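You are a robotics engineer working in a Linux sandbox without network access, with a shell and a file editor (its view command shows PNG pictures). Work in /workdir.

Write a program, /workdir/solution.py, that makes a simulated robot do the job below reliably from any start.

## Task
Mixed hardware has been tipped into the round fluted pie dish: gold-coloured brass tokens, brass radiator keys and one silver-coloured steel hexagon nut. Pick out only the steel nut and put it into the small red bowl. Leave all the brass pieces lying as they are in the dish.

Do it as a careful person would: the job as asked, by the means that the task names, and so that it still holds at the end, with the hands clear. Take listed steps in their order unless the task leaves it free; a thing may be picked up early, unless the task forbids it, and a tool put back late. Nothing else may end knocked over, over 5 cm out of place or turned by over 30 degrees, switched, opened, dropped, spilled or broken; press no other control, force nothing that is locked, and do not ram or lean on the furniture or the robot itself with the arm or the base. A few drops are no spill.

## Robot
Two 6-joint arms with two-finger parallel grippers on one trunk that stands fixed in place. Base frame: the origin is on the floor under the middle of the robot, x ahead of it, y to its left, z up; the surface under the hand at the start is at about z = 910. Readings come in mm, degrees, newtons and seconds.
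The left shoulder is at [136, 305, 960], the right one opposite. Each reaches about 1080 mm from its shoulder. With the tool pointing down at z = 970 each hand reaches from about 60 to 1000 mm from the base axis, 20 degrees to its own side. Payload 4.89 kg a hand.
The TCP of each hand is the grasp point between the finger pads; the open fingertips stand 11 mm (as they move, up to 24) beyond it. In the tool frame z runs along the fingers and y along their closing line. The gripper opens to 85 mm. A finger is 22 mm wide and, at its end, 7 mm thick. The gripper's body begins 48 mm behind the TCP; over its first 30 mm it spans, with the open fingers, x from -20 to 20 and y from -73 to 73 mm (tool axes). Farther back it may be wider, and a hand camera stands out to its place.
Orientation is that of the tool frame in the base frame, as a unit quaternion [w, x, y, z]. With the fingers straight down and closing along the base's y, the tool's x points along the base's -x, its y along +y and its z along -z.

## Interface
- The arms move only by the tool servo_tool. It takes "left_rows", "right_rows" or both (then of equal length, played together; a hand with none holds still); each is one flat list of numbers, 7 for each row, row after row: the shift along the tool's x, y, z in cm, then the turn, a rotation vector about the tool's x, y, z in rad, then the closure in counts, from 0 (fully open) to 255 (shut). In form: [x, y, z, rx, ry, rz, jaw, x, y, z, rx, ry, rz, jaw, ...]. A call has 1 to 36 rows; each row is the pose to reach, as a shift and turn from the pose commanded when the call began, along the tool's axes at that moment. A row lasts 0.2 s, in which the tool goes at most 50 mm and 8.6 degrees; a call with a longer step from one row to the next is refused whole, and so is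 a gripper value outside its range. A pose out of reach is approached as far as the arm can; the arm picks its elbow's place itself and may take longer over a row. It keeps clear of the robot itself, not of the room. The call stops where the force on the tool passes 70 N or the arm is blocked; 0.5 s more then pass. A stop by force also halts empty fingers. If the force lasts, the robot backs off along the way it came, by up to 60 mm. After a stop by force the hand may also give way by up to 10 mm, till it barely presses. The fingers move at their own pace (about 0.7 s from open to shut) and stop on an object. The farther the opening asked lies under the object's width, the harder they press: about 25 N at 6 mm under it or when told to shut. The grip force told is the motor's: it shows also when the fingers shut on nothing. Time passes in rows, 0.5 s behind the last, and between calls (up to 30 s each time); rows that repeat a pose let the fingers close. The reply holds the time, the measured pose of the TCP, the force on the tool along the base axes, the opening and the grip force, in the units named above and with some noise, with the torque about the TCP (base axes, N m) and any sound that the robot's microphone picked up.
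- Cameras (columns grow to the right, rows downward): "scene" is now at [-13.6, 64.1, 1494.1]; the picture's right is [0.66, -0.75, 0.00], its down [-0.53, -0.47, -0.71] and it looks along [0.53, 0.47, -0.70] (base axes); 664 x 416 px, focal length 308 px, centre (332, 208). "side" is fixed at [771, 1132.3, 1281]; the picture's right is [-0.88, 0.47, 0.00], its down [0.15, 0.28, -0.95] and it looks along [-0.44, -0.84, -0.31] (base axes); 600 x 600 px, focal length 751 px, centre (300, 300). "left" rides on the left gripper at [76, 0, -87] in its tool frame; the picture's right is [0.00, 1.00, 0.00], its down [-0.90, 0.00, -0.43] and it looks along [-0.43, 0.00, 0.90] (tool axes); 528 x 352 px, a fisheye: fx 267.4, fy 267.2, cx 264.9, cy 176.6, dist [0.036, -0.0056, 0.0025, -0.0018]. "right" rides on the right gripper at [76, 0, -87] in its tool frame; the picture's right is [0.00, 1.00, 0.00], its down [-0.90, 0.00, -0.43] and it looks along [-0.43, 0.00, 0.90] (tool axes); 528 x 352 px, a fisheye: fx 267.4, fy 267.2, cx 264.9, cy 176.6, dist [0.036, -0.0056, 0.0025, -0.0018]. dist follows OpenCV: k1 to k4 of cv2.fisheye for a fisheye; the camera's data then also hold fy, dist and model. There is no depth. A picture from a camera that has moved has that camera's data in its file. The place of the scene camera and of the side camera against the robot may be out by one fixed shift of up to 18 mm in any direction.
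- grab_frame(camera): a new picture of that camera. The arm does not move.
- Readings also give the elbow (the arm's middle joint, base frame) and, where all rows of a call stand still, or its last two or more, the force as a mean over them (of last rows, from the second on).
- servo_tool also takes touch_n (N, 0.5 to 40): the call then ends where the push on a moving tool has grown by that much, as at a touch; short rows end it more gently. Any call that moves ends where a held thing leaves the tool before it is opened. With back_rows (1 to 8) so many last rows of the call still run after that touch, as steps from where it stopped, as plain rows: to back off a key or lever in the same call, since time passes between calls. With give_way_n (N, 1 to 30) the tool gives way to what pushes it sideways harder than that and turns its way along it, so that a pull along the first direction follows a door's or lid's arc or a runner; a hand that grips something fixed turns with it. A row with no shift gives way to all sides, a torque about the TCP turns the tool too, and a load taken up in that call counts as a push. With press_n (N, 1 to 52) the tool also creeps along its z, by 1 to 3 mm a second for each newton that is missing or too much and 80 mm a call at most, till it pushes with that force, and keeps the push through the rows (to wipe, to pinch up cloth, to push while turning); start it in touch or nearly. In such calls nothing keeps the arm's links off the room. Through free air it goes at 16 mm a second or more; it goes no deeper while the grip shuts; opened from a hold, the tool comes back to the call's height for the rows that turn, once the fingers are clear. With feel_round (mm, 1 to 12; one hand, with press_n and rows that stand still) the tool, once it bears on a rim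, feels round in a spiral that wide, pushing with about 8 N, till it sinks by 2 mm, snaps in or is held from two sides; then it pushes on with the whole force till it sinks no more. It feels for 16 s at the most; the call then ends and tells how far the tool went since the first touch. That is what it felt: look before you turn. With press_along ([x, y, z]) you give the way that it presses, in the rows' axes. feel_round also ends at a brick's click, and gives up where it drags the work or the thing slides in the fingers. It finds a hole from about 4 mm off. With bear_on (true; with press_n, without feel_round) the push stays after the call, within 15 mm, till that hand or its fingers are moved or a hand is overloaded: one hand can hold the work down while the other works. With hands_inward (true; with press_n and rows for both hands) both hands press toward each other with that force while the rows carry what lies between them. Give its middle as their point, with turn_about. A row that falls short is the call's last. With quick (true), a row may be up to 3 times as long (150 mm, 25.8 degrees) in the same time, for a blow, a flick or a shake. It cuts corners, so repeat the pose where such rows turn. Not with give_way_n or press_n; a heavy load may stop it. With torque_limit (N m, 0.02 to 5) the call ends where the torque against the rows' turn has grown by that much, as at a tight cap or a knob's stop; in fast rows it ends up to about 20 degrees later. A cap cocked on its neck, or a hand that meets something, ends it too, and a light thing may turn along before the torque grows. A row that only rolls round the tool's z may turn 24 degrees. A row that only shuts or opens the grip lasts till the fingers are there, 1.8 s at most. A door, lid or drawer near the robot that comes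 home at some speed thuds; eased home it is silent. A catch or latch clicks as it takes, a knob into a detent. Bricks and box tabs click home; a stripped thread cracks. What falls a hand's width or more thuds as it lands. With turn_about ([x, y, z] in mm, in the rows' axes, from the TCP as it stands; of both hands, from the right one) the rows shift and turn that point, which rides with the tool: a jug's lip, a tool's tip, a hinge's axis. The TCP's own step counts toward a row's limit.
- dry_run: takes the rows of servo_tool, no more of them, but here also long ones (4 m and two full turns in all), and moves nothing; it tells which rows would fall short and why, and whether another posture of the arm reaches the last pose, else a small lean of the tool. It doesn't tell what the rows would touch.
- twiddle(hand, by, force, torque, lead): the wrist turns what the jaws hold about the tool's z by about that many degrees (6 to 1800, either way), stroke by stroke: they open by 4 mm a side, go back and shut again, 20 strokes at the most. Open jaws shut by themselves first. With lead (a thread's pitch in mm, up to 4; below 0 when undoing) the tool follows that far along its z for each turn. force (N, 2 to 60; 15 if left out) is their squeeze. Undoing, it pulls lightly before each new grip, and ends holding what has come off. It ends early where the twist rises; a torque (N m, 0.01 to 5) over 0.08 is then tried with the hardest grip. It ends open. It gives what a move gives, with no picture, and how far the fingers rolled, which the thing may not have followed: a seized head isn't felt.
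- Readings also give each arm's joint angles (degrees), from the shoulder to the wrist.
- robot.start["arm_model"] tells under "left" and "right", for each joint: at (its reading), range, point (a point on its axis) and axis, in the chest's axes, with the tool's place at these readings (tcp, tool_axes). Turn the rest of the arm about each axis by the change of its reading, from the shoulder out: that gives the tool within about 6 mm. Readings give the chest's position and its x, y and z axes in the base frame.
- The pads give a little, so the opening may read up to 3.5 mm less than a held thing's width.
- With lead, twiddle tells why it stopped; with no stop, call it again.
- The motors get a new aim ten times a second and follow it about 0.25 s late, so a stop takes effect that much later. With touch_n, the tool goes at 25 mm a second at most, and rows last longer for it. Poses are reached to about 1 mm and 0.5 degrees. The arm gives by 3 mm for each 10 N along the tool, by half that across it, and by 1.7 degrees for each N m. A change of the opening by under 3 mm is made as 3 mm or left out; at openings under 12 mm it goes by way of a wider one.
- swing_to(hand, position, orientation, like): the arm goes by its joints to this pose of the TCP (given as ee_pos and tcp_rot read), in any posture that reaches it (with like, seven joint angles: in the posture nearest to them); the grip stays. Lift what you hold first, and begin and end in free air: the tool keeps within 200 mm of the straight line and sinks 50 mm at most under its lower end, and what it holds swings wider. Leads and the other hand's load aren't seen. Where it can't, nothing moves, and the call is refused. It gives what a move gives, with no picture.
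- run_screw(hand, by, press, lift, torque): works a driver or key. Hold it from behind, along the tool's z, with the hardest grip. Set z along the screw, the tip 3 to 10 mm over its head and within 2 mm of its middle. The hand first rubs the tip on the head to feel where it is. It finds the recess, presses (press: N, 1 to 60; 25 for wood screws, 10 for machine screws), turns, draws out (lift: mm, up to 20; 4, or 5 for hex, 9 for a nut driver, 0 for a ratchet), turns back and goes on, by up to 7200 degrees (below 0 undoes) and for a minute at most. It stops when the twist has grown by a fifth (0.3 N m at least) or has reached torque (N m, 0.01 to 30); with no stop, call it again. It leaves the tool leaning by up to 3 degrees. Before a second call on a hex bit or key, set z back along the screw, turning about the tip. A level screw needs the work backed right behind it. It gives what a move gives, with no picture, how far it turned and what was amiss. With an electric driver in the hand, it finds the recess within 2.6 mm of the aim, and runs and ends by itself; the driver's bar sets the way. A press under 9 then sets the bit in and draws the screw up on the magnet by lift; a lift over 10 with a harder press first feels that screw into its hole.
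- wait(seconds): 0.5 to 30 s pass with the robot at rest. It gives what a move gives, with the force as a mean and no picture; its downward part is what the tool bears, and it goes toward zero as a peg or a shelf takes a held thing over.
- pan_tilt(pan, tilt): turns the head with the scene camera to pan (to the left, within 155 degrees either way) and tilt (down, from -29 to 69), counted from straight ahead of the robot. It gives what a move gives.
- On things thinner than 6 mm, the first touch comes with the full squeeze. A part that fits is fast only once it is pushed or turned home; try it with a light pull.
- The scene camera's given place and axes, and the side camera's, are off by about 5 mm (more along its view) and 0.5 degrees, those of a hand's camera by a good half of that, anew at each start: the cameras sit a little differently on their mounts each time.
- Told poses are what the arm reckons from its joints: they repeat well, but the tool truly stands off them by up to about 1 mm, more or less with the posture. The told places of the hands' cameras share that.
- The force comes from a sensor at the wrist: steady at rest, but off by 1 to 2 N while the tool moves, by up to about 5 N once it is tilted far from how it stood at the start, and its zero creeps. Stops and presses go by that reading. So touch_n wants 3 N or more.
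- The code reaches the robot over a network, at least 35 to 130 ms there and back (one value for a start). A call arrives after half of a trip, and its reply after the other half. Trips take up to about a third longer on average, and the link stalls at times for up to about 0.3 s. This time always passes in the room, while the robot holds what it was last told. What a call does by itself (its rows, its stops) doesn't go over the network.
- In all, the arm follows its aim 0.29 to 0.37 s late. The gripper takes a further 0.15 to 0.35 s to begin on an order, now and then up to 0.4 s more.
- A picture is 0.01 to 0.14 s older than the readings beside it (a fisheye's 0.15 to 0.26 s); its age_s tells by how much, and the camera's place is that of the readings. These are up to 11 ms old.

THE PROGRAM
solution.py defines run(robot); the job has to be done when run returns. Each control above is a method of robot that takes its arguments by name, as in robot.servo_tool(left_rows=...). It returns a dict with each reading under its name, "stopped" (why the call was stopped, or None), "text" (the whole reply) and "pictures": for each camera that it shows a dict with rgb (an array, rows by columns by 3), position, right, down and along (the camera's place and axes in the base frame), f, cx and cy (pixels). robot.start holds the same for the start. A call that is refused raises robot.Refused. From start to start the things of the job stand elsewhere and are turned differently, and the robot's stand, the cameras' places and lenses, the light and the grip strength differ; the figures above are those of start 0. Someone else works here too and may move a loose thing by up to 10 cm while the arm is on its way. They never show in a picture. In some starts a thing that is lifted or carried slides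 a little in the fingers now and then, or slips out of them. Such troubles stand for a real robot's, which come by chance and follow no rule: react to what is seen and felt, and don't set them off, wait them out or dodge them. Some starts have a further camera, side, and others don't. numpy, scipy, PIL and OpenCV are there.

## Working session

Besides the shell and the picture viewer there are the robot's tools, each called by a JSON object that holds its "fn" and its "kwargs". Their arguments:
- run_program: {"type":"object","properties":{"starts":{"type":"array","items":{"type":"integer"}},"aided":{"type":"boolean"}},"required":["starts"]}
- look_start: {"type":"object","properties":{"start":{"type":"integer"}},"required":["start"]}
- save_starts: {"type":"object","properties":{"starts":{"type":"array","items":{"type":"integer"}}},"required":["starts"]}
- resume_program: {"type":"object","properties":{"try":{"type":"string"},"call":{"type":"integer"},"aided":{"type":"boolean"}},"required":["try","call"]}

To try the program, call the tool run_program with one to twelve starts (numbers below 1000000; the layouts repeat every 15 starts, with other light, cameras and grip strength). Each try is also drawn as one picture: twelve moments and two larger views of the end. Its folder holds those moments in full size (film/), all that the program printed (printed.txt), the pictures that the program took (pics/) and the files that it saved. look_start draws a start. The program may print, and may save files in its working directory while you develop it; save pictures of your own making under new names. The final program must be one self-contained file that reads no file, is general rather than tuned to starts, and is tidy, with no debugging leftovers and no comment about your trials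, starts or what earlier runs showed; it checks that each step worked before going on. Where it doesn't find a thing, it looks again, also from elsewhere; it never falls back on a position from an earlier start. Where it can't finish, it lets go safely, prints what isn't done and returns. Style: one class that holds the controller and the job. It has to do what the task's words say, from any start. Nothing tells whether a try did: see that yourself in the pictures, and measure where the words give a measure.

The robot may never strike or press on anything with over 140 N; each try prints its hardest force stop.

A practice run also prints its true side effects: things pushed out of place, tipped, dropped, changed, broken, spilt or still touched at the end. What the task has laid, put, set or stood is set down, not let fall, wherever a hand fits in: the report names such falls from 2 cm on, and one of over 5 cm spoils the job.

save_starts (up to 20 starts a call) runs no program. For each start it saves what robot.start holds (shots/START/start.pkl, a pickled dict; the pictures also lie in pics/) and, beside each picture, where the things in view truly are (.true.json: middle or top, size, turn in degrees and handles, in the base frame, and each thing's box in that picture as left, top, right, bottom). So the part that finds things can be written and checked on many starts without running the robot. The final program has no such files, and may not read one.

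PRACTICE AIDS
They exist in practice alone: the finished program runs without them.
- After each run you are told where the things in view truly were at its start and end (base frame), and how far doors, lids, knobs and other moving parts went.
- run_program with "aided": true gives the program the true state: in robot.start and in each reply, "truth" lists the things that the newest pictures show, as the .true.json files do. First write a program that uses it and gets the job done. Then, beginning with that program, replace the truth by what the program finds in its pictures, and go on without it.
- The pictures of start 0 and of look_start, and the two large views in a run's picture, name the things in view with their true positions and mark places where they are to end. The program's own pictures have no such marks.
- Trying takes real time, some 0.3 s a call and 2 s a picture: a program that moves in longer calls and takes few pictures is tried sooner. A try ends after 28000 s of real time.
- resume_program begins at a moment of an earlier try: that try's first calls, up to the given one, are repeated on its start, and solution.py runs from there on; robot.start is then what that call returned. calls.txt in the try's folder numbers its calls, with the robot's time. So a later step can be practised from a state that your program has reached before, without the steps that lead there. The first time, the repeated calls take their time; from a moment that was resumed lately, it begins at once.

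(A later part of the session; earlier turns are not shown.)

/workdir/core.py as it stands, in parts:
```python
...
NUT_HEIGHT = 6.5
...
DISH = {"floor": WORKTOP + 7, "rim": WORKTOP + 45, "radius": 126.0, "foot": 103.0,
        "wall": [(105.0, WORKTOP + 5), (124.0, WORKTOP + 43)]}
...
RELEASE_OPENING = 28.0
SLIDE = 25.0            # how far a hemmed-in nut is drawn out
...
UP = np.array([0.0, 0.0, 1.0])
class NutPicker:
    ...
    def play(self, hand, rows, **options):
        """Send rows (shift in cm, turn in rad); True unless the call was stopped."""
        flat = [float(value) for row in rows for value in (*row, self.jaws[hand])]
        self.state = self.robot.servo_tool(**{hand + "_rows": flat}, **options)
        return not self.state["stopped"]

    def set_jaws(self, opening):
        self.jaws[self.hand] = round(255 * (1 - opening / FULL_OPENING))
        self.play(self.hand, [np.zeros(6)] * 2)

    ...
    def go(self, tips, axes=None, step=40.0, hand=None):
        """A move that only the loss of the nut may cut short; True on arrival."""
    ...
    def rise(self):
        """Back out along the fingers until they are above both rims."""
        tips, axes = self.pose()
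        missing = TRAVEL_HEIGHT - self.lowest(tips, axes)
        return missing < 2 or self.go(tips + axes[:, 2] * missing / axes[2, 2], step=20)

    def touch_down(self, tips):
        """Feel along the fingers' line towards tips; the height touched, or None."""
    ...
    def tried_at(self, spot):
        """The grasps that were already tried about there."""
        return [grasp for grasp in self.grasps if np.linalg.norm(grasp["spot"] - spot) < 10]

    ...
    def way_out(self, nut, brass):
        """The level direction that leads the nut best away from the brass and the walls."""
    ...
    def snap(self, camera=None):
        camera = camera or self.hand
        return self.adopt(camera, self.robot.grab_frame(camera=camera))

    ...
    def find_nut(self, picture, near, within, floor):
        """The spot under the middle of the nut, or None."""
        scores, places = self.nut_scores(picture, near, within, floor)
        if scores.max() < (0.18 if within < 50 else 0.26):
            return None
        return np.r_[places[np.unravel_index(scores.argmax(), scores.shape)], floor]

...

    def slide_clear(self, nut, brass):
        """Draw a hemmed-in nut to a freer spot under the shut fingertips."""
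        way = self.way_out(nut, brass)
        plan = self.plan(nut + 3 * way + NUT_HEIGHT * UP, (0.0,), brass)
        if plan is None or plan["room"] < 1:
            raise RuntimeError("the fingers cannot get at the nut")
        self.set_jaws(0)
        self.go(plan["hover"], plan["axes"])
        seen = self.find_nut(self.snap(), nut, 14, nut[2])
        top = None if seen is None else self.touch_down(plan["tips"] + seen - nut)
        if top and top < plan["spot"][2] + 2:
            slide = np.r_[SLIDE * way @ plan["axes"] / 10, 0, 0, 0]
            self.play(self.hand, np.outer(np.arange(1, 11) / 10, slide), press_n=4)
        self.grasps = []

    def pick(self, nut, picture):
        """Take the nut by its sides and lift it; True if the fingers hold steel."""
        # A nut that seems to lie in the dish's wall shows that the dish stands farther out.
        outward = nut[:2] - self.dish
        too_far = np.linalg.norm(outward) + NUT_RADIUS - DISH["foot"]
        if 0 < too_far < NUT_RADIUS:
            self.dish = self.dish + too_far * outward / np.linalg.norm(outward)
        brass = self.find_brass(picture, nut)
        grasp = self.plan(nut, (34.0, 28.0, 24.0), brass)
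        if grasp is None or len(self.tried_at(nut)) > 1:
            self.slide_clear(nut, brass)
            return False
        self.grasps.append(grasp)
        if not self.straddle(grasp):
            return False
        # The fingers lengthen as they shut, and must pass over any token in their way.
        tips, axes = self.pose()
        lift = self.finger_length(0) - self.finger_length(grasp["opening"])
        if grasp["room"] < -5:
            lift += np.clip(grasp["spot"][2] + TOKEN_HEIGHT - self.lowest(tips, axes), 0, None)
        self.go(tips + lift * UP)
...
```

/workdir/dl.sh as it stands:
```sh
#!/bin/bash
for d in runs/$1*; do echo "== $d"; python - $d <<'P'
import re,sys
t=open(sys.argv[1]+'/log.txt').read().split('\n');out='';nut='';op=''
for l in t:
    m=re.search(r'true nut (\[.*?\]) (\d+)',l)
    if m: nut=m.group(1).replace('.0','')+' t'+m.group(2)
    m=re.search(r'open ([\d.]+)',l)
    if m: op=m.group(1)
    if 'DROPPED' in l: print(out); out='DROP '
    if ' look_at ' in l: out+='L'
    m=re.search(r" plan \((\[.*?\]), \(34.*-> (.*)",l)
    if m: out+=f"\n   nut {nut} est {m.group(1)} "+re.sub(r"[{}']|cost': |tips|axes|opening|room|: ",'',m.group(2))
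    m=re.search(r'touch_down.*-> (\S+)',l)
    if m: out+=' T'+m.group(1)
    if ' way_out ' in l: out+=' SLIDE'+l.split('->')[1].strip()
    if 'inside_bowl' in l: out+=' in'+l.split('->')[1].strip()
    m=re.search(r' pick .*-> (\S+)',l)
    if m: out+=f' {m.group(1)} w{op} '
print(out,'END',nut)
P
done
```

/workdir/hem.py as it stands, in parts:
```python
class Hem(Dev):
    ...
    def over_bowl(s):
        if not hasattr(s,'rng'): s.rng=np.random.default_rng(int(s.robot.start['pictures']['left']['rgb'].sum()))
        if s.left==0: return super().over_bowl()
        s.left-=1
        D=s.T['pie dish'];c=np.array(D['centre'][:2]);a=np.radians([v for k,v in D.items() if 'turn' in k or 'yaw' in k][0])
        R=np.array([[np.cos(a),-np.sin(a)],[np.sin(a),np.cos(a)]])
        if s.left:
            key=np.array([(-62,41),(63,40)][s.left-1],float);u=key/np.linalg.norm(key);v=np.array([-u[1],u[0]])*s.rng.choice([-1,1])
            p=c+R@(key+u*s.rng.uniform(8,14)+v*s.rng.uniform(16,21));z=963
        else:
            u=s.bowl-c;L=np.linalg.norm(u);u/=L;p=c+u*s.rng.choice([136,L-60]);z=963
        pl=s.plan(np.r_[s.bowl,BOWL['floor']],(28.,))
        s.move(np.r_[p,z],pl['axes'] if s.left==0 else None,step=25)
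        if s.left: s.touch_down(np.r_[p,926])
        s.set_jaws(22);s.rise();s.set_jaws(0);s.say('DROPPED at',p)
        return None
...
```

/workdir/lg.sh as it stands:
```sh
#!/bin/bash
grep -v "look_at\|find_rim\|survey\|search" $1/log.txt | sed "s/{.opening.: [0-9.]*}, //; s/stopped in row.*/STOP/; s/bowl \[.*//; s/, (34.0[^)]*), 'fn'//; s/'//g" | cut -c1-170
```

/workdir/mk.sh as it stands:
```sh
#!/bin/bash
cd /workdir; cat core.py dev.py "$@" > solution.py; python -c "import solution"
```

View /workdir/view_a.png

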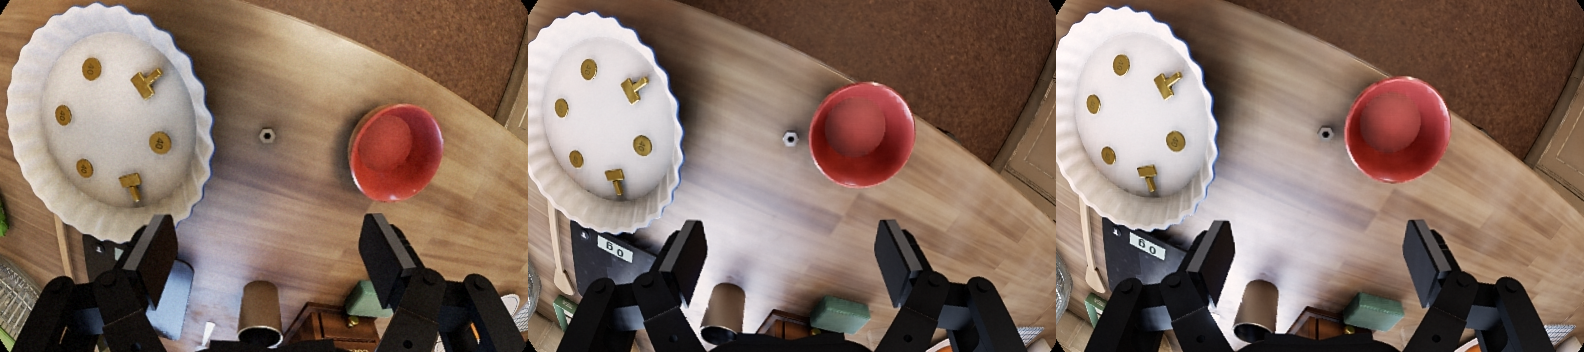

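```bash
cd /workdir && python - <<'E'
s=open('core.py').read()
s=s.replace('''        if scores.max() < (0.18 if within < 50 else 0.26):
            return None
''','''        if within > 50:
            # A wide search asks for a clearer likeness, the more so outside the dish.
            scores -= np.where(np.linalg.norm(places - self.dish, axis=2) < DISH["foot"], 0.07, 0.22)
        if scores.max() < 0.18:
            return None
''')
a=s.index('    def slide_clear');b=s.index('    def pick(')
s=s[:a]+'''    def slide_clear(self, nut, brass):
        """Draw the nut to a freer spot under the shut fingertips; True if they got on it."""
        way = self.way_out(nut, brass)
        plan = self.plan(nut + 3 * way + NUT_HEIGHT * UP, (0.0,), brass)
        if plan is None or plan["room"] < 1:
            return False
        self.set_jaws(RELEASE_OPENING)
        self.go(plan["hover"], plan["axes"])
        seen = self.find_nut(self.snap(), nut, 14, nut[2])
        if seen is None:
            return False
        self.set_jaws(0)
        top = self.touch_down(plan["tips"] + seen - nut)
        on_nut = top is not None and abs(top - plan["spot"][2]) < 3
        if on_nut:
            slide = np.r_[SLIDE * way @ plan["axes"] / 10, 0, 0, 0]
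            self.play(self.hand, np.outer(np.arange(1, 11) / 10, slide), press_n=4)
            self.grasps = []
        self.rise()
        return on_nut

'''+s[b:]
s=s.replace('''        if grasp is None or len(self.tried_at(nut)) > 1:
            self.slide_clear(nut, brass)
            return False
''','''        hemmed_in = grasp is None or len(self.tried_at(nut)) > (0 if grasp["room"] < 2 else 1)
        if hemmed_in and self.slide_clear(nut, brass):
            return False
        if grasp is None:
            raise RuntimeError("the fingers cannot get at the nut")
''')
open('core.py','w').write(s)
E
awk '$1>88 && $1<102' <(./lg.sh runs/013_start254) | cut -c1-170; echo; python - <<'E'
import pickle
L=pickle.load(open('/workdir/runs/013_start256/log.pkl','rb'));prev=None
for k,e in enumerate(L):
    d=e['truth'].get('pie dish',{}).get('centre')
    if d!=prev: print('  dish',k,e['clock'],d); prev=d
E
grep -n DROPPED runs/013_start256/log.txt
```

```text
  89.6   play l 6  [680.7  34.4 962.7] open 16.4 F [-0.2, -0.3, -0.2] 
  94.6   play l 23 {touch_n: 4} [680.1  32.6 922.1] open 16.4 F [0.6, -3.0, 1.0] STOP
  94.6 touch_down ([680.0, 34.1, 926.0],) -> 922.1 
  96.2   play l 2  [679.2  33.6 922.5] open 21.6 F [-0.4, -1.8, 0.6] 
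  97.8   play l 4  [679.7  33.9 963.3] open 21.6 F [0.4, -0.4, 0.1] 
  99.5   play l 2  [679.7  33.9 963.2] open 0.0 F [0.0, -0.5, 0.5] 
  99.5 DROPPED at [680.   34.1]
  99.5 place () -> None 
 101.1   play l 4  [ 679.5   34.  1067.1] open 84.8 F [-0.4, -0.4, -0.4] 
 101.1  snap 15 left true nut [682.0, 34.0, 920.0] 0 
 101.1 find_nut ([679.7, 33.9, 963.2], 170, 914.0) -> [680.7, 32.9, 914.0] 
 101.1 find_nut ([680.7, 32.9, 914.0], 15, 917.0) -> [680.2, 33.4, 917.0] 
 101.1 plan ([680.2, 33.4, 917.0], (34.0, 28.0, 24.0), 1262) -> {cost: 57.0, tips: [680.2, 33.4, 917.0], axes: [-32.0, 0.0], opening: 24.0, room: -4.8} 

  dish 0 5.9 [679.0, -85.0, 932.0]
  dish 9 60.3 [678.0, -83.0, 932.0]
39:  32.3 DROPPED at [765.9 -83. ]
70:  58.2 DROPPED at [645.1  -2.1]
152: 117.8 DROPPED at [787.7  -2.7]
```

```bash
cd /workdir && sed -i 's/s.rng.choice(\[136,L-60\])/(L-s.rng.uniform(56,66))/' hem.py && ./mk.sh hem.py && echo ok
```

```text
ok
```

{"fn": "run_program", "kwargs": {"starts": [254,257,258,260], "aided": true}}

```text
start 254: the program ran to its end; ended at 201 s after 117 calls; force stops 0; side effects: none; picture: runs/014_start254/film.png
truly, at the start (base frame, mm): hex nut middle [714.0, -49.0, 920.0], turned -45.0 degrees; dip bowl middle [826.0, 223.0, 930.0], turned -44.0 degrees; dryer token middle [651.0, -28.0, 918.0], turned -45.0 degrees; dryer token middle [668.0, -95.0, 918.0], turned -45.0 degrees; radiator key middle [699.0, 24.0, 921.0], turned 95.0 degrees; pie dish middle [714.0, -49.0, 932.0], turned -45.0 degrees; dryer token middle [760.0, -4.0, 918.0], turned -45.0 degrees
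truly, at the end (base frame, mm): hex nut middle [830.0, 220.0, 918.0], turned -18.0 degrees; dip bowl middle [826.0, 223.0, 930.0], turned -44.0 degrees; dryer token middle [760.0, -3.0, 918.0], turned -45.0 degrees; radiator key middle [700.0, 23.0, 921.0], turned 95.0 degrees; radiator key middle [777.0, -63.0, 921.0], turned -12.0 degrees; pie dish middle [714.0, -49.0, 932.0], turned -45.0 degrees; bean measure middle [1015.0, -18.0, 950.0], turned -45.0 degrees; worktop sponge middle [1110.0, 134.0, 925.0]; dryer token middle [650.0, -28.0, 918.0], turned -45.0 degrees; coffee mill crank middle [1118.0, -13.0, 1106.0], turned to -0.0 degrees (shut 0.0, open 360.0); dryer token middle [735.0, -112.0, 918.0], turned -45.0 degrees; dryer token middle [668.0, -95.0, 918.0], turned -45.0 degrees; coffee mill drawer middle [1151.0, 51.0, 941.0], slid to 0.0 (shut 0.0, open 85.0); hand coffee mill middle [1167.0, 35.0, 992.0], turned -135.0 degrees; glass middle [1223.0, 191.0, 955.0], turned -45.0 degrees; baking chest top drawer middle [1088.0, 254.0, 755.0], slid to 0.0 (shut 0.0, open 400.0)
truly, parts that move: coffee mill crank turns from 0 (shut) to 360 (open) degrees: -0 at the start, -0 to -0 on the way, -0 at the end; kitchen scale tare button slides from 0 (shut) to 2 (open) mm: -0 at the start, -0 to -0 on the way, -0 at the end; bowl cupboard drawer slides from 0 (shut) to 400 (open) mm: 0 at the start, 0 to 0 on the way, 0 at the end; coffee mill drawer slides from 0 (shut) to 85 (open) mm: 0 at the start, 0 to 0 on the way, 0 at the end; baking chest top drawer slides from 0 (shut) to 400 (open) mm: 0 at the start, 0 to 0 on the way, 0 at the end
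Done: the nut lies in the red bowl.
t 201.0 pics 34 picks 10

start 257: the program ran to its end; ended at 160 s after 101 calls; force stops 0; side effects: none; picture: runs/014_start257/film.png
truly, at the start (base frame, mm): hex nut middle [643.0, -120.0, 920.0], turned -45.0 degrees; dip bowl middle [847.0, 114.0, 930.0], turned -36.0 degrees; dryer token middle [580.0, -99.0, 918.0], turned -45.0 degrees; dryer token middle [598.0, -166.0, 918.0], turned -45.0 degrees; pie dish middle [643.0, -120.0, 932.0], turned -45.0 degrees; radiator key middle [628.0, -47.0, 921.0], turned 95.0 degrees; dryer token middle [665.0, -184.0, 918.0], turned -45.0 degrees; dryer token middle [689.0, -74.0, 918.0], turned -45.0 degrees; radiator key middle [716.0, -137.0, 921.0], turned -15.0 degrees; lettuce heart middle [614.0, -422.0, 933.0], turned -37.0 degrees; kitchen scale tare button middle [763.0, -247.0, 929.0], slid to -0.0 (shut 0.0, open 2.0); lettuce heart middle [560.0, -476.0, 933.0], turned -51.0 degrees
truly, at the end (base frame, mm): hex nut middle [849.0, 113.0, 918.0], turned -90.0 degrees; dip bowl middle [847.0, 114.0, 930.0], turned -36.0 degrees; worktop sponge middle [1039.0, 64.0, 925.0]; bean measure middle [944.0, -88.0, 950.0], turned -45.0 degrees; coffee mill crank middle [1047.0, -84.0, 1106.0], turned to -0.0 degrees (shut 0.0, open 360.0); dryer token middle [689.0, -74.0, 918.0], turned -45.0 degrees; radiator key middle [632.0, -46.0, 921.0], turned 91.0 degrees; coffee mill drawer middle [1081.0, -20.0, 941.0], slid to 0.0 (shut 0.0, open 85.0); radiator key middle [717.0, -134.0, 921.0], turned -14.0 degrees; hand coffee mill middle [1096.0, -35.0, 992.0], turned -135.0 degrees; pie dish middle [643.0, -120.0, 932.0], turned -45.0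 degrees; glass middle [1153.0, 120.0, 955.0], turned -45.0 degrees; dryer token middle [580.0, -99.0, 918.0], turned -45.0 degrees; dryer token middle [665.0, -184.0, 918.0], turned -45.0 degrees; baking chest top drawer middle [1017.0, 184.0, 755.0], slid to 0.0 (shut 0.0, open 400.0); dryer token middle [597.0, -166.0, 918.0], turned -45.0 degrees
truly, parts that move: kitchen scale tare button slides from 0 (shut) to 2 (open) mm: -0 at the start, -0 to -0 on the way, -0 at the end; coffee mill crank turns from 0 (shut) to 360 (open) degrees: -0 at the start, -0 to -0 on the way, -0 at the end; coffee mill drawer slides from 0 (shut) to 85 (open) mm: 0 at the start, 0 to 0 on the way, 0 at the end; bowl cupboard drawer slides from 0 (shut) to 400 (open) mm: 0 at the start, 0 to 0 on the way, 0 at the end; baking chest top drawer slides from 0 (shut) to 400 (open) mm: 0 at the start, 0 to 0 on the way, 0 at the end
Done: the nut lies in the red bowl.
t 160.1 pics 28 picks 8

start 258: the program ran to its end; ended at 183 s after 112 calls; force stops 0; side effects: none; picture: runs/014_start258/film.png
truly, at the start (base frame, mm): hex nut middle [643.0, -120.0, 920.0], turned -45.0 degrees; dip bowl middle [880.0, 101.0, 930.0], turned 165.0 degrees; dryer token middle [598.0, -166.0, 918.0], turned -45.0 degrees; dryer token middle [580.0, -99.0, 918.0], turned -45.0 degrees; pie dish middle [643.0, -120.0, 932.0], turned -45.0 degrees; radiator key middle [628.0, -47.0, 921.0], turned 95.0 degrees; dryer token middle [665.0, -184.0, 918.0], turned -45.0 degrees; dryer token middle [689.0, -74.0, 918.0], turned -45.0 degrees; radiator key middle [716.0, -137.0, 921.0], turned -15.0 degrees; lettuce heart middle [614.0, -422.0, 933.0], turned -37.0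 degrees; lettuce heart middle [560.0, -476.0, 933.0], turned -51.0 degrees; kitchen scale tare button middle [763.0, -247.0, 929.0], slid to -0.0 (shut 0.0, open 2.0)
truly, at the end (base frame, mm): hex nut middle [883.0, 98.0, 918.0], turned -113.0 degrees; dip bowl middle [880.0, 101.0, 930.0], turned 165.0 degrees; worktop sponge middle [1039.0, 64.0, 925.0]; bean measure middle [944.0, -88.0, 950.0], turned -45.0 degrees; coffee mill crank middle [1047.0, -84.0, 1106.0], turned to -0.0 degrees (shut 0.0, open 360.0); coffee mill drawer middle [1081.0, -20.0, 941.0], slid to 0.0 (shut 0.0, open 85.0); dryer token middle [691.0, -73.0, 918.0], turned -44.0 degrees; hand coffee mill middle [1096.0, -35.0, 992.0], turned -135.0 degrees; radiator key middle [630.0, -47.0, 921.0], turned 96.0 degrees; radiator key middle [718.0, -135.0, 921.0], turned -14.0 degrees; glass middle [1153.0, 120.0, 955.0], turned -45.0 degrees; pie dish middle [645.0, -120.0, 932.0], turned -44.0 degrees; baking chest top drawer middle [1017.0, 184.0, 755.0], slid to 0.0 (shut 0.0, open 400.0); dryer token middle [582.0, -100.0, 918.0], turned -44.0 degrees; dryer token middle [668.0, -183.0, 918.0], turned -44.0 degrees; kitchen scale tare button middle [763.0, -247.0, 929.0], slid to -0.0 (shut 0.0, open 2.0)
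truly, parts that move: kitchen scale tare button slides from 0 (shut) to 2 (open) mm: -0 at the start, -0 to -0 on the way, -0 at the end; coffee mill crank turns from 0 (shut) to 360 (open) degrees: -0 at the start, -0 to -0 on the way, -0 at the end; coffee mill drawer slides from 0 (shut) to 85 (open) mm: 0 at the start, 0 to 0 on the way, 0 at the end; bowl cupboard drawer slides from 0 (shut) to 400 (open) mm: 0 at the start, 0 to 0 on the way, 0 at the end; baking chest top drawer slides from 0 (shut) to 400 (open) mm: 0 at the start, 0 to 0 on the way, 0 at the end
Done: the nut lies in the red bowl.
t 182.9 pics 31 picks 9

start 260: the program ran to its end; ended at 187 s after 114 calls; force stops 0; side effects: none; picture: runs/014_start260/film.png
truly, at the start (base frame, mm): hex nut middle [679.0, -85.0, 920.0], turned -45.0 degrees; dip bowl middle [842.0, 51.0, 930.0], turned -143.0 degrees; dryer token middle [633.0, -131.0, 918.0], turned -45.0 degrees; dryer token middle [615.0, -64.0, 918.0], turned -45.0 degrees; radiator key middle [664.0, -12.0, 921.0], turned 95.0 degrees; pie dish middle [679.0, -85.0, 932.0], turned -45.0 degrees; dryer token middle [700.0, -148.0, 918.0], turned -45.0 degrees; lettuce heart middle [649.0, -387.0, 933.0], turned -37.0 degrees; dryer token middle [725.0, -39.0, 918.0], turned -45.0 degrees; lettuce heart middle [596.0, -440.0, 933.0], turned -51.0 degrees; radiator key middle [752.0, -101.0, 921.0], turned -15.0 degrees
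truly, at the end (base frame, mm): hex nut middle [842.0, 52.0, 918.0], turned -35.0 degrees; dip bowl middle [842.0, 51.0, 930.0], turned -143.0 degrees; dryer token middle [727.0, -39.0, 918.0], turned -44.0 degrees; bean measure middle [979.0, -53.0, 950.0], turned -45.0 degrees; radiator key middle [755.0, -101.0, 921.0], turned -14.0 degrees; radiator key middle [665.0, -12.0, 921.0], turned 96.0 degrees; pie dish middle [681.0, -85.0, 932.0], turned -44.0 degrees; coffee mill crank middle [1083.0, -49.0, 1106.0], turned to -0.0 degrees (shut 0.0, open 360.0); dryer token middle [703.0, -148.0, 918.0], turned -44.0 degrees; dryer token middle [617.0, -65.0, 918.0], turned -44.0 degrees; worktop sponge middle [1075.0, 99.0, 925.0]; kitchen scale tare button middle [798.0, -211.0, 929.0], slid to -0.0 (shut 0.0, open 2.0); dryer token middle [636.0, -131.0, 918.0], turned -44.0 degrees; coffee mill drawer middle [1116.0, 15.0, 941.0], slid to 0.0 (shut 0.0, open 85.0); hand coffee mill middle [1131.0, 0.0, 992.0], turned -135.0 degrees; kitchen scale middle [898.0, -233.0, 919.0], turned -135.0 degrees
truly, parts that move: coffee mill crank turns from 0 (shut) to 360 (open) degrees: -0 at the start, -0 to -0 on the way, -0 at the end; kitchen scale tare button slides from 0 (shut) to 2 (open) mm: -0 at the start, -0 to -0 on the way, -0 at the end; coffee mill drawer slides from 0 (shut) to 85 (open) mm: 0 at the start, 0 to 0 on the way, 0 at the end; bowl cupboard drawer slides from 0 (shut) to 400 (open) mm: 0 at the start, 0 to 0 on the way, 0 at the end
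Done: the nut lies in the red bowl.
t 186.8 pics 32 picks 10
```

```bash
cd /workdir && ./dl.sh 014 | cut -c1-200
```

```text
== runs/014_start254
LL
   nut [714, -49, 920] t0 est [711.4, -45.5, 917.0] 0.0, [711.4, -45.5, 917.0], [-36.0, 0.0], 34.0, 23.5  False w34.4 LL
   nut [754, -89, 920] t0 est [751.2, -90.0, 917.0] 1.2, [753.0, -89.2, 917.0], [24.0, 0.0], 34.0, 4.6  T915.0 True w15.6  T924.0
DROP L
   nut [803, -53, 920] t0 est [801.8, -54.8, 917.0] 48.3, [801.8, -54.8, 920.8], [47.0, -20.0], 28.0, -2.2  T920.4 False w28.0 L
   nut [803, -53, 920] t0 est [801.7, -54.1, 917.0] 22.7, [803.7, -54.2, 918.1], [-3.0, -6.0], 24.0, -0.8  SLIDE[-0.5, 0.9, 0.0] T921.4 False w0.0 L
   nut [792, -32, 920] t0 est [789.3, -32.5, 917.0] 1.3, [787.7, -33.7, 917.0], [38.0, 0.0], 34.0, 5.0  T915.1 True w16.8  T924.2
DROP L
   nut [682, 36, 920] t0 est [679.9, 35.0, 917.0] 61.5, [679.0, 36.7, 917.0], [-62.0, 0.0], 24.0, -5.5  T925.2 False w23.6 L
   nut [682, 36, 920] t0 est [679.1, 35.0, 917.0] 64.6, [678.2, 36.7, 917.0], [-62.0, 0.0], 24.0, -5.0  SLIDE[-0.8, -0.6, 0.0] T922.4 False w0.0 L
   nut [663, 20, 920] t0 est [659.8, 19.2, 917.0] 0.9, [661.2, 17.8, 917.0], [-44.0, 0.0], 34.0, 4.6  T915.5 True w16.4 
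DROP L
   nut [800, 169, 913] t0 est [798.8, 168.5, 910.0] 15.1, [796.2, 160.9, 910.0], [-109.0, 0.0], 34.0, inf  False w33.6 L
   nut [800, 169, 913] t0 est [798.7, 167.9, 910.0] 16.0, [796.1, 164.8, 910.0], [51.0, 0.0], 34.0, inf  T907.9 True w16.8  T913.9 inTrueL END [830, 220, 918] t0
== runs/014_start257
LL
   nut [643, -120, 920] t0 est [642.1, -122.0, 917.0] 0.0, [642.1, -122.0, 917.0], [-43.0, 0.0], 34.0, 28.3  T916.5 True w16.7  T925.3
DROP L
   nut [726, -159, 920] t0 est [725.3, -158.2, 917.0] 61.5, [719.4, -157.1, 918.1], [-11.0, -6.0], 24.0, -6.4  T922.2 False w24.5 L
   nut [726, -159, 920] t0 est [724.9, -160.0, 917.0] 32.1, [721.2, -158.5, 918.1], [-21.0, -6.0], 24.0, -2.6  SLIDE[-0.9, -0.3, 0.0] T923.0 False w0.0 L
   nut [704, -168, 920] t0 est [703.2, -167.7, 917.0] 1.1, [703.2, -167.7, 917.8], [-62.0, -4.0], 34.0, 4.8  T916.6 True w15.5  T918.4
DROP L
   nut [607, -44, 920] t0 est [606.3, -43.2, 917.0] 25.3, [606.3, -43.2, 917.0], [-60.0, 0.0], 24.0, -2.0  T924.5 False w24.8 L
   nut [607, -44, 920] t0 est [605.5, -43.1, 917.0] 12.2, [605.5, -43.1, 917.0], [-40.0, 0.0], 24.0, 0.5  SLIDE[-0.6, -0.8, 0.0] T923.4 False w0.0 L
   nut [591, -63, 920] t0 est [589.4, -61.9, 917.0] 1.4, [590.0, -63.8, 917.0], [-72.0, 0.0], 34.0, 3.6  T916.4 True w16.1 
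DROP L
   nut [801, 64, 913] t0 est [801.2, 64.0, 910.0] 3.1, [798.3, 61.2, 910.0], [44.0, 0.0], 34.0, inf  T909.4 True w16.4  T915.1 inTrueL END [849, 113, 918] t0
== runs/014_start258
LL
   nut [643, -120, 920] t0 est [640.3, -119.6, 917.0] 0.0, [640.3, -119.6, 917.0], [-43.0, 0.0], 34.0, 27.5  T915.7 False w34.0 L
   nut [656, -148, 920] t0 est [655.4, -147.5, 917.0] 0.0, [655.4, -147.5, 917.0], [-44.0, 0.0], 34.0, 6.9  T915.7 True w16.8  T924.7
DROP L
   nut [733, -121, 920] t0 est [733.1, -120.3, 917.0] 49.7, [737.1, -120.2, 917.4], [1.0, -2.0], 24.0, -5.0  T924.4 False w24.5 L
   nut [733, -121, 920] t0 est [732.9, -120.5, 917.0] 52.1, [729.1, -119.3, 917.4], [-19.0, -2.0], 24.0, -6.0  SLIDE[-0.3, 0.9, 0.0] T922.7 False w0.0 L
   nut [725, -98, 920] t0 est [724.1, -97.5, 917.0] 1.8, [726.0, -96.8, 917.0], [22.0, 0.0], 34.0, 3.7  T915.8 True w16.0  T924.4
DROP L
   nut [610, -42, 920] t0 est [609.2, -41.5, 917.0] 51.1, [608.2, -39.8, 917.0], [-60.0, 0.0], 24.0, -4.9  T924.4 False w24.5 L
   nut [610, -42, 920] t0 est [609.9, -41.0, 917.0] 59.8, [608.9, -39.3, 917.0], [-60.0, 0.0], 24.0, -5.7  SLIDE[-0.8, -0.6, 0.0] T922.9 False w0.0 L
   nut [591, -57, 920] t0 est [590.8, -56.9, 917.0] 2.2, [590.8, -56.9, 917.0], [-42.0, 0.0], 28.0, 4.9  T916.3 True w16.8 
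DROP L
   nut [832, 57, 913] t0 est [831.4, 56.8, 910.0] 3.8, [828.5, 54.0, 910.0], [45.0, 0.0], 34.0, inf  T908.7 True w16.8  T914.2 inTrueL END [883, 98, 918] t0
== runs/014_start260
LL
   nut [679, -85, 920] t0 est [677.5, -82.9, 917.0] 0.0, [677.5, -82.9, 917.0], [-39.0, 0.0], 34.0, 26.3  T922.2 False w33.5 L
   nut [707, -74, 920] t0 est [706.7, -73.8, 917.0] 0.7, [706.7, -73.8, 917.0], [-77.0, 0.0], 34.0, 6.6  T915.9 True w16.1  T922.7
DROP L
   nut [762, -123, 920] t0 est [762.9, -122.4, 917.0] 49.7, [756.9, -121.6, 918.1], [-8.0, -6.0], 24.0, -4.4  T923.9 False w23.9 L
   nut [762, -123, 920] t0 est [762.5, -122.5, 917.0] 55.8, [759.0, -120.7, 918.1], [-28.0, -6.0], 24.0, -6.3  SLIDE[-0.9, -0.5, 0.0] T922.6 False w0.0 L
   nut [742, -135, 920] t0 est [742.2, -135.5, 917.0] 2.8, [743.5, -137.0, 917.8], [-49.0, -4.0], 28.0, 3.7  T916.4 True w16.7  T925.0
DROP L
   nut [678, 4, 920] t0 est [678.3, 4.5, 917.0] 67.3, [683.0, -1.9, 917.0], [-54.0, 0.0], 24.0, -6.4  T924.8 False w23.6 L
   nut [678, 4, 920] t0 est [677.2, 5.7, 917.0] 72.6, [683.0, 0.2, 917.0], [-44.0, 0.0], 24.0, -5.6  SLIDE[0.9, -0.3, 0.0] T923.2 False w0.0 L
   nut [701, -3, 920] t0 est [700.9, -3.4, 917.0] 1.8, [700.9, -3.4, 917.0], [-103.0, 0.0], 34.0, 3.8  T916.0 True w15.5 
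DROP L
   nut [797, 6, 913] t0 est [797.7, 6.2, 910.0] 14.4, [796.5, 4.7, 910.0], [51.0, 0.0], 34.0, 53.5  False w34.1 L
   nut [797, 6, 913] t0 est [797.5, 6.1, 910.0] 15.1, [795.7, 5.1, 910.0], [31.0, 0.0], 28.0, 57.1  T909.5 True w16.7  T914.4 inTrueL END [842, 52, 918] t0
```

```bash
cd /workdir && awk 'length>100{print FILENAME": "FNR": "length}' core.py; python -m pyflakes core.py 2>&1 | head; python - <<'E'
import re
s=open('core.py').read()
for c in re.findall(r'^([A-Z_]+) =',s,re.M):
    if len(re.findall(r'\b'+c+r'\b',s))<2: print('unused',c)
for f in re.findall(r'def (\w+)',s):
    if len(re.findall(r'\b'+f+r'\b',s))<2: print('unused',f)
E
grep -n "#" core.py | grep -v -- "-----"; sed -n '/def stances/,/# -.* pictures/p;/def nut_scores/,/# -.* job/p;/def straddle/,/def put_back/p' core.py
```

```text
core.py: 415: 101
python3.13: No module named pyflakes
unused __init__
18:# The wall is the middle line of a vessel's side, as (radius, height) points.
26:TIPS = 24.0             # the fingertips beyond the TCP, with the jaws nearly shut
31:SLIDE = 25.0            # how far a hemmed-in nut is drawn out
32:HAND_LENGTH = 242.0     # from the wrist to the TCP
33:WRIST_OFFSET = 134.0    # of the wrist, out of the arm's plane
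35:ARM_SPAN = 800.0        # upper arm and forearm, with the elbow still bent
36:PARKING_RADIUS = 360.0  # of the idle hand, from the trunk
353:            # Seen aslant, the near rim has the red outside of the bowl beyond it.
414:            # A wide search asks for a clearer likeness, the more so outside the dish.
577:            # Where the nut does not show from down here, the grip's width has to tell.
607:        # A nut that seems to lie in the dish's wall shows that the dish stands farther out.
622:        # The fingers lengthen as they shut, and must pass over any token in their way.
    def stances(self, spot):
        """The hand's poses at a spot, for each yaw with the least lean that reaches."""
        for turn in range(-100, 101, 10):
            yaw = self.heading(spot) + turn
            for lean in sorted(range(-30, 31, 2), key=abs):
                axes = self.axes(yaw, lean)
                hover = spot + axes[:, 2] * (TRAVEL_HEIGHT - spot[2]) / axes[2, 2]
                ahead = -self.axes(yaw, 0)[:, 0]
                if all(self.reaches(hover + side * ahead, axes) for side in (-8, 8)):
                    yield turn, axes, ahead
                    break

    def tried_at(self, spot):
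        """The grasps that were already tried about there."""
        return [grasp for grasp in self.grasps if np.linalg.norm(grasp["spot"] - spot) < 10]

    def plan(self, spot, openings, brass=None):
        """The best way to stand the fingers round a spot, clear of walls and brass."""
        plans = []
        for turn, axes, ahead in self.stances(spot):
            slope = axes[:, 2] @ ahead
            repeats = sum(abs(old["axes"][:, 1] @ axes[:, 1]) > 0.95 for old in self.tried_at(spot))
            for opening, offset in itertools.product(openings, range(-8, 9, 2)):
                tips = spot + offset * ahead + HALF_PAD * abs(slope) * UP
                walls = self.wall_room(tips + self.hand_points(opening) @ axes.T)
                under_pads = HALF_PAD * abs(slope) - offset * slope
                if walls < -2 or (brass is not None and under_pads > NUT_HEIGHT - 2.5):
                    continue
                room = self.brass_room(brass, tips, axes, opening)
                cost = (abs(turn) / 60 + 8 * abs(slope) + under_pads ** 2 / 3 + 4 * repeats
                        + (offset / 7) ** 2 + (offset / 5) ** 4 + (max(openings) - opening) / 5
                        + 0.5 * max(0, 4 - walls) ** 2 + 0.4 * max(0, 5 - room) ** 2)
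                hover = tips + axes[:, 2] * (TRAVEL_HEIGHT - spot[2]) / axes[2, 2]
                plans.append({"cost": cost, "spot": spot, "tips": tips, "hover": hover,
                              "axes": axes, "opening": opening, "room": room})
        return min(plans, key=lambda plan: plan["cost"], default=None)

    def way_out(self, nut, brass):
        """The level direction that leads the nut best away from the brass and the walls."""
        def room(place):
            walls = self.wall_room(place + np.outer([0, 20, 40], UP))
            return max(np.linalg.norm(brass - place[:2], axis=1).min(initial=walls), 1.0)

        angles = np.radians(np.arange(0, 360, 10))
        return max(np.c_[np.cos(angles), np.sin(angles), np.zeros(len(angles))],
                   key=lambda way: np.prod([room(nut + far * way) for far in (5, 10, 17, SLIDE)]))

    # ---------------------------------------------------------------- pictures
    def nut_scores(self, picture, near, within, floor):
        """For each place, how much it looks like a grey ring with a dark hole."""
        step = 0.5 if within < 50 else 1.0
        colours, seen, places = self.top_view(picture, near, within + 12, floor + NUT_HEIGHT, step)
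        face, around = (self.ring(self.blur(colours, 0.6 / step), radius / step, 12)
                        for radius in (5.5, 11.5))
        colour, greys = face.mean(axis=0), face.mean(axis=3) + 10
        hole = self.blur(colours.mean(axis=2), 1.2 / step) + 10
        depth = (np.sort(greys, axis=0)[1] - hole - greys.std(axis=0)) / greys.mean(axis=0)
        outline = np.abs(np.log((around + 10) / (colour + 10))).max(axis=3).min(axis=0)
        brassy = self.yellowness(colour) - self.yellowness(np.median(around, axis=0))
        scores = (depth + np.minimum(outline, 0.5) / 2
                  - np.maximum(self.tint(colour) - 0.2, 0) - 2 * np.maximum(brassy - 0.12, 0))
        scores[~seen | (np.linalg.norm(places - near[:2], axis=2) > within)] = -1
        return scores, places

    def find_nut(self, picture, near, within, floor):
        """The spot under the middle of the nut, or None."""
        scores, places = self.nut_scores(picture, near, within, floor)
        if within > 50:
            # A wide search asks for a clearer likeness, the more so outside the dish.
            scores -= np.where(np.linalg.norm(places - self.dish, axis=2) < DISH["foot"], 0.07, 0.22)
        if scores.max() < 0.18:
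            return None
        return np.r_[places[np.unravel_index(scores.argmax(), scores.shape)], floor]

    def find_brass(self, picture, nut):
        """The places on the dish's floor round the nut that brass covers."""
        colours, _, places = self.top_view(picture, nut, 70, nut[2] + TOKEN_HEIGHT, 1.0)
        yellow = self.yellowness(self.blur(colours, 1.0))
        brass = ((cv2.morphologyEx(yellow, cv2.MORPH_TOPHAT, np.ones((41, 41), np.uint8)) > 0.12)
                 & (np.linalg.norm(places - self.dish, axis=2) < DISH["foot"] - 4)
                 & (np.linalg.norm(places - nut[:2], axis=2) > NUT_RADIUS + 2))
        return places[cv2.morphologyEx(brass.astype(np.uint8), cv2.MORPH_OPEN, np.ones((3, 3))) > 0]

    def calibrate(self, picture):
        """Find how far the hand camera is off from where the fingertips show in it."""
        half, end = picture["opening"] / 2, self.finger_length(picture["opening"])
        sight = (picture["tcp"] - picture["position"]) @ picture["tool"] + [0, 0, end]
        sight /= np.linalg.norm(sight)
        across, along = np.arange(-10, 10.1, 0.5), np.arange(-16, 16.1, 2)
        shifts = (np.array(list(itertools.product(across, across, along)))
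                  @ [[0, 1, 0], np.cross([0, 1, 0], sight), sight])
        contrasts = []
        for side in (-1, 1):
            front = [(HALF_PAD - 2, side * (half + y), end) for y in np.linspace(1.5, 5.5, 5)]
            inner = [(x, side * half, end) for x in np.linspace(-9, 9, 7)]
            for edge, outward in ((front, [0, 0, 1.5]), (inner, [0, -side, 0])):
                points = shifts[:, None] + np.array(edge)
                light, dark = (self.sample(picture, picture["tcp"] + place @ picture["tool"].T)[0]
                               .mean(axis=(1, 2)) for place in (points + outward, points - outward))
                contrasts.append((light - dark) / 255)
        contrasts = np.array(contrasts)
        best = contrasts.sum(axis=0).argmax()
        if contrasts[:, best].min() > 0.1:
            self.camera_error = -shifts[best]
            picture["position"] = picture["position"] + picture["tool"] @ self.camera_error

    # --------------------------------------------------------------------- job
    def straddle(self, grasp):
        """Stand the open fingers on the floor either side of the nut; True if they got there."""
        nut = grasp["spot"]
        self.set_jaws(grasp["opening"])
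        self.go(grasp["hover"], grasp["axes"])
        for _ in range(3):
            picture = self.snap()
            if self.camera_error is None:
                self.calibrate(picture)
            nut = self.find_nut(picture, nut, 14, nut[2])
            if nut is None:
                return False
            grasp.update(tips=grasp["tips"] + nut - grasp["spot"], spot=nut.copy())
            floor = self.touch_down(grasp["tips"])
            if floor is None:
                return False
            if floor - nut[2] > NUT_HEIGHT - 2.5:
                if self.floor_at(nut) != WORKTOP:
                    return False
                nut[2] = floor
            # Where the nut does not show from down here, the grip's width has to tell.
            nut = self.find_nut(self.snap(), nut, 20, nut[2])
            if nut is None or np.linalg.norm(nut[:2] - grasp["spot"][:2]) < 4:
                return True
            self.rise()
        return False

    def slide_clear(self, nut, brass):
        """Draw the nut to a freer spot under the shut fingertips; True if they got on it."""
        way = self.way_out(nut, brass)
        plan = self.plan(nut + 3 * way + NUT_HEIGHT * UP, (0.0,), brass)
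        if plan is None or plan["room"] < 1:
            return False
        self.set_jaws(RELEASE_OPENING)
        self.go(plan["hover"], plan["axes"])
        seen = self.find_nut(self.snap(), nut, 14, nut[2])
        if seen is None:
            return False
        self.set_jaws(0)
        top = self.touch_down(plan["tips"] + seen - nut)
        on_nut = top is not None and abs(top - plan["spot"][2]) < 3
        if on_nut:
            slide = np.r_[SLIDE * way @ plan["axes"] / 10, 0, 0, 0]
            self.play(self.hand, np.outer(np.arange(1, 11) / 10, slide), press_n=4)
            self.grasps = []
        self.rise()
        return on_nut

    def pick(self, nut, picture):
        """Take the nut by its sides and lift it; True if the fingers hold steel."""
        # A nut that seems to lie in the dish's wall shows that the dish stands farther out.
        outward = nut[:2] - self.dish
        too_far = np.linalg.norm(outward) + NUT_RADIUS - DISH["foot"]
        if 0 < too_far < NUT_RADIUS:
            self.dish = self.dish + too_far * outward / np.linalg.norm(outward)
        brass = self.find_brass(picture, nut)
        grasp = self.plan(nut, (34.0, 28.0, 24.0), brass)
        hemmed_in = grasp is None or len(self.tried_at(nut)) > (0 if grasp["room"] < 2 else 1)
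        if hemmed_in and self.slide_clear(nut, brass):
            return False
        if grasp is None:
            raise RuntimeError("the fingers cannot get at the nut")
        self.grasps.append(grasp)
        if not self.straddle(grasp):
            return False
        # The fingers lengthen as they shut, and must pass over any token in their way.
        tips, axes = self.pose()
        lift = self.finger_length(0) - self.finger_length(grasp["opening"])
        if grasp["room"] < -5:
            lift += np.clip(grasp["spot"][2] + TOKEN_HEIGHT - self.lowest(tips, axes), 0, None)
        self.go(tips + lift * UP)
        self.set_jaws(0)
        if not self.holding():
            self.set_jaws(grasp["opening"])
            return False
        tips = self.pose()[0]
        if not self.rise():
            return False
        held = grasp["spot"] + self.pose()[0] - tips
        colours = self.top_view(self.snap(), held, 4, held[2] + NUT_HEIGHT, 0.5)[0]
        if np.median(self.yellowness(colours)) > 0.28:
            self.put_back()
        return self.holding()

    def put_back(self):
```

```bash
cd /workdir && python - <<'E'
s=open('core.py').read()
s=s.replace('''            scores -= np.where(np.linalg.norm(places - self.dish, axis=2) < DISH["foot"], 0.07, 0.22)
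''','''            in_dish = np.linalg.norm(places - self.dish, axis=2) < DISH["foot"]
            scores -= np.where(in_dish, 0.07, 0.22)
''')
s=s.replace('''        """Find how far the hand camera is off from where the fingertips show in it."""
''','''        """Find how far the hand camera is off from where the dark fingertips show in it."""
''')
open('core.py','w').write(s)
E
cp core.py solution.py && python -c "import solution" && grep -c "truth\|open(" solution.py; md5sum solution.py
```

```text
0
4ef70777ac887098b1f7c963d419c1b9  solution.py
```

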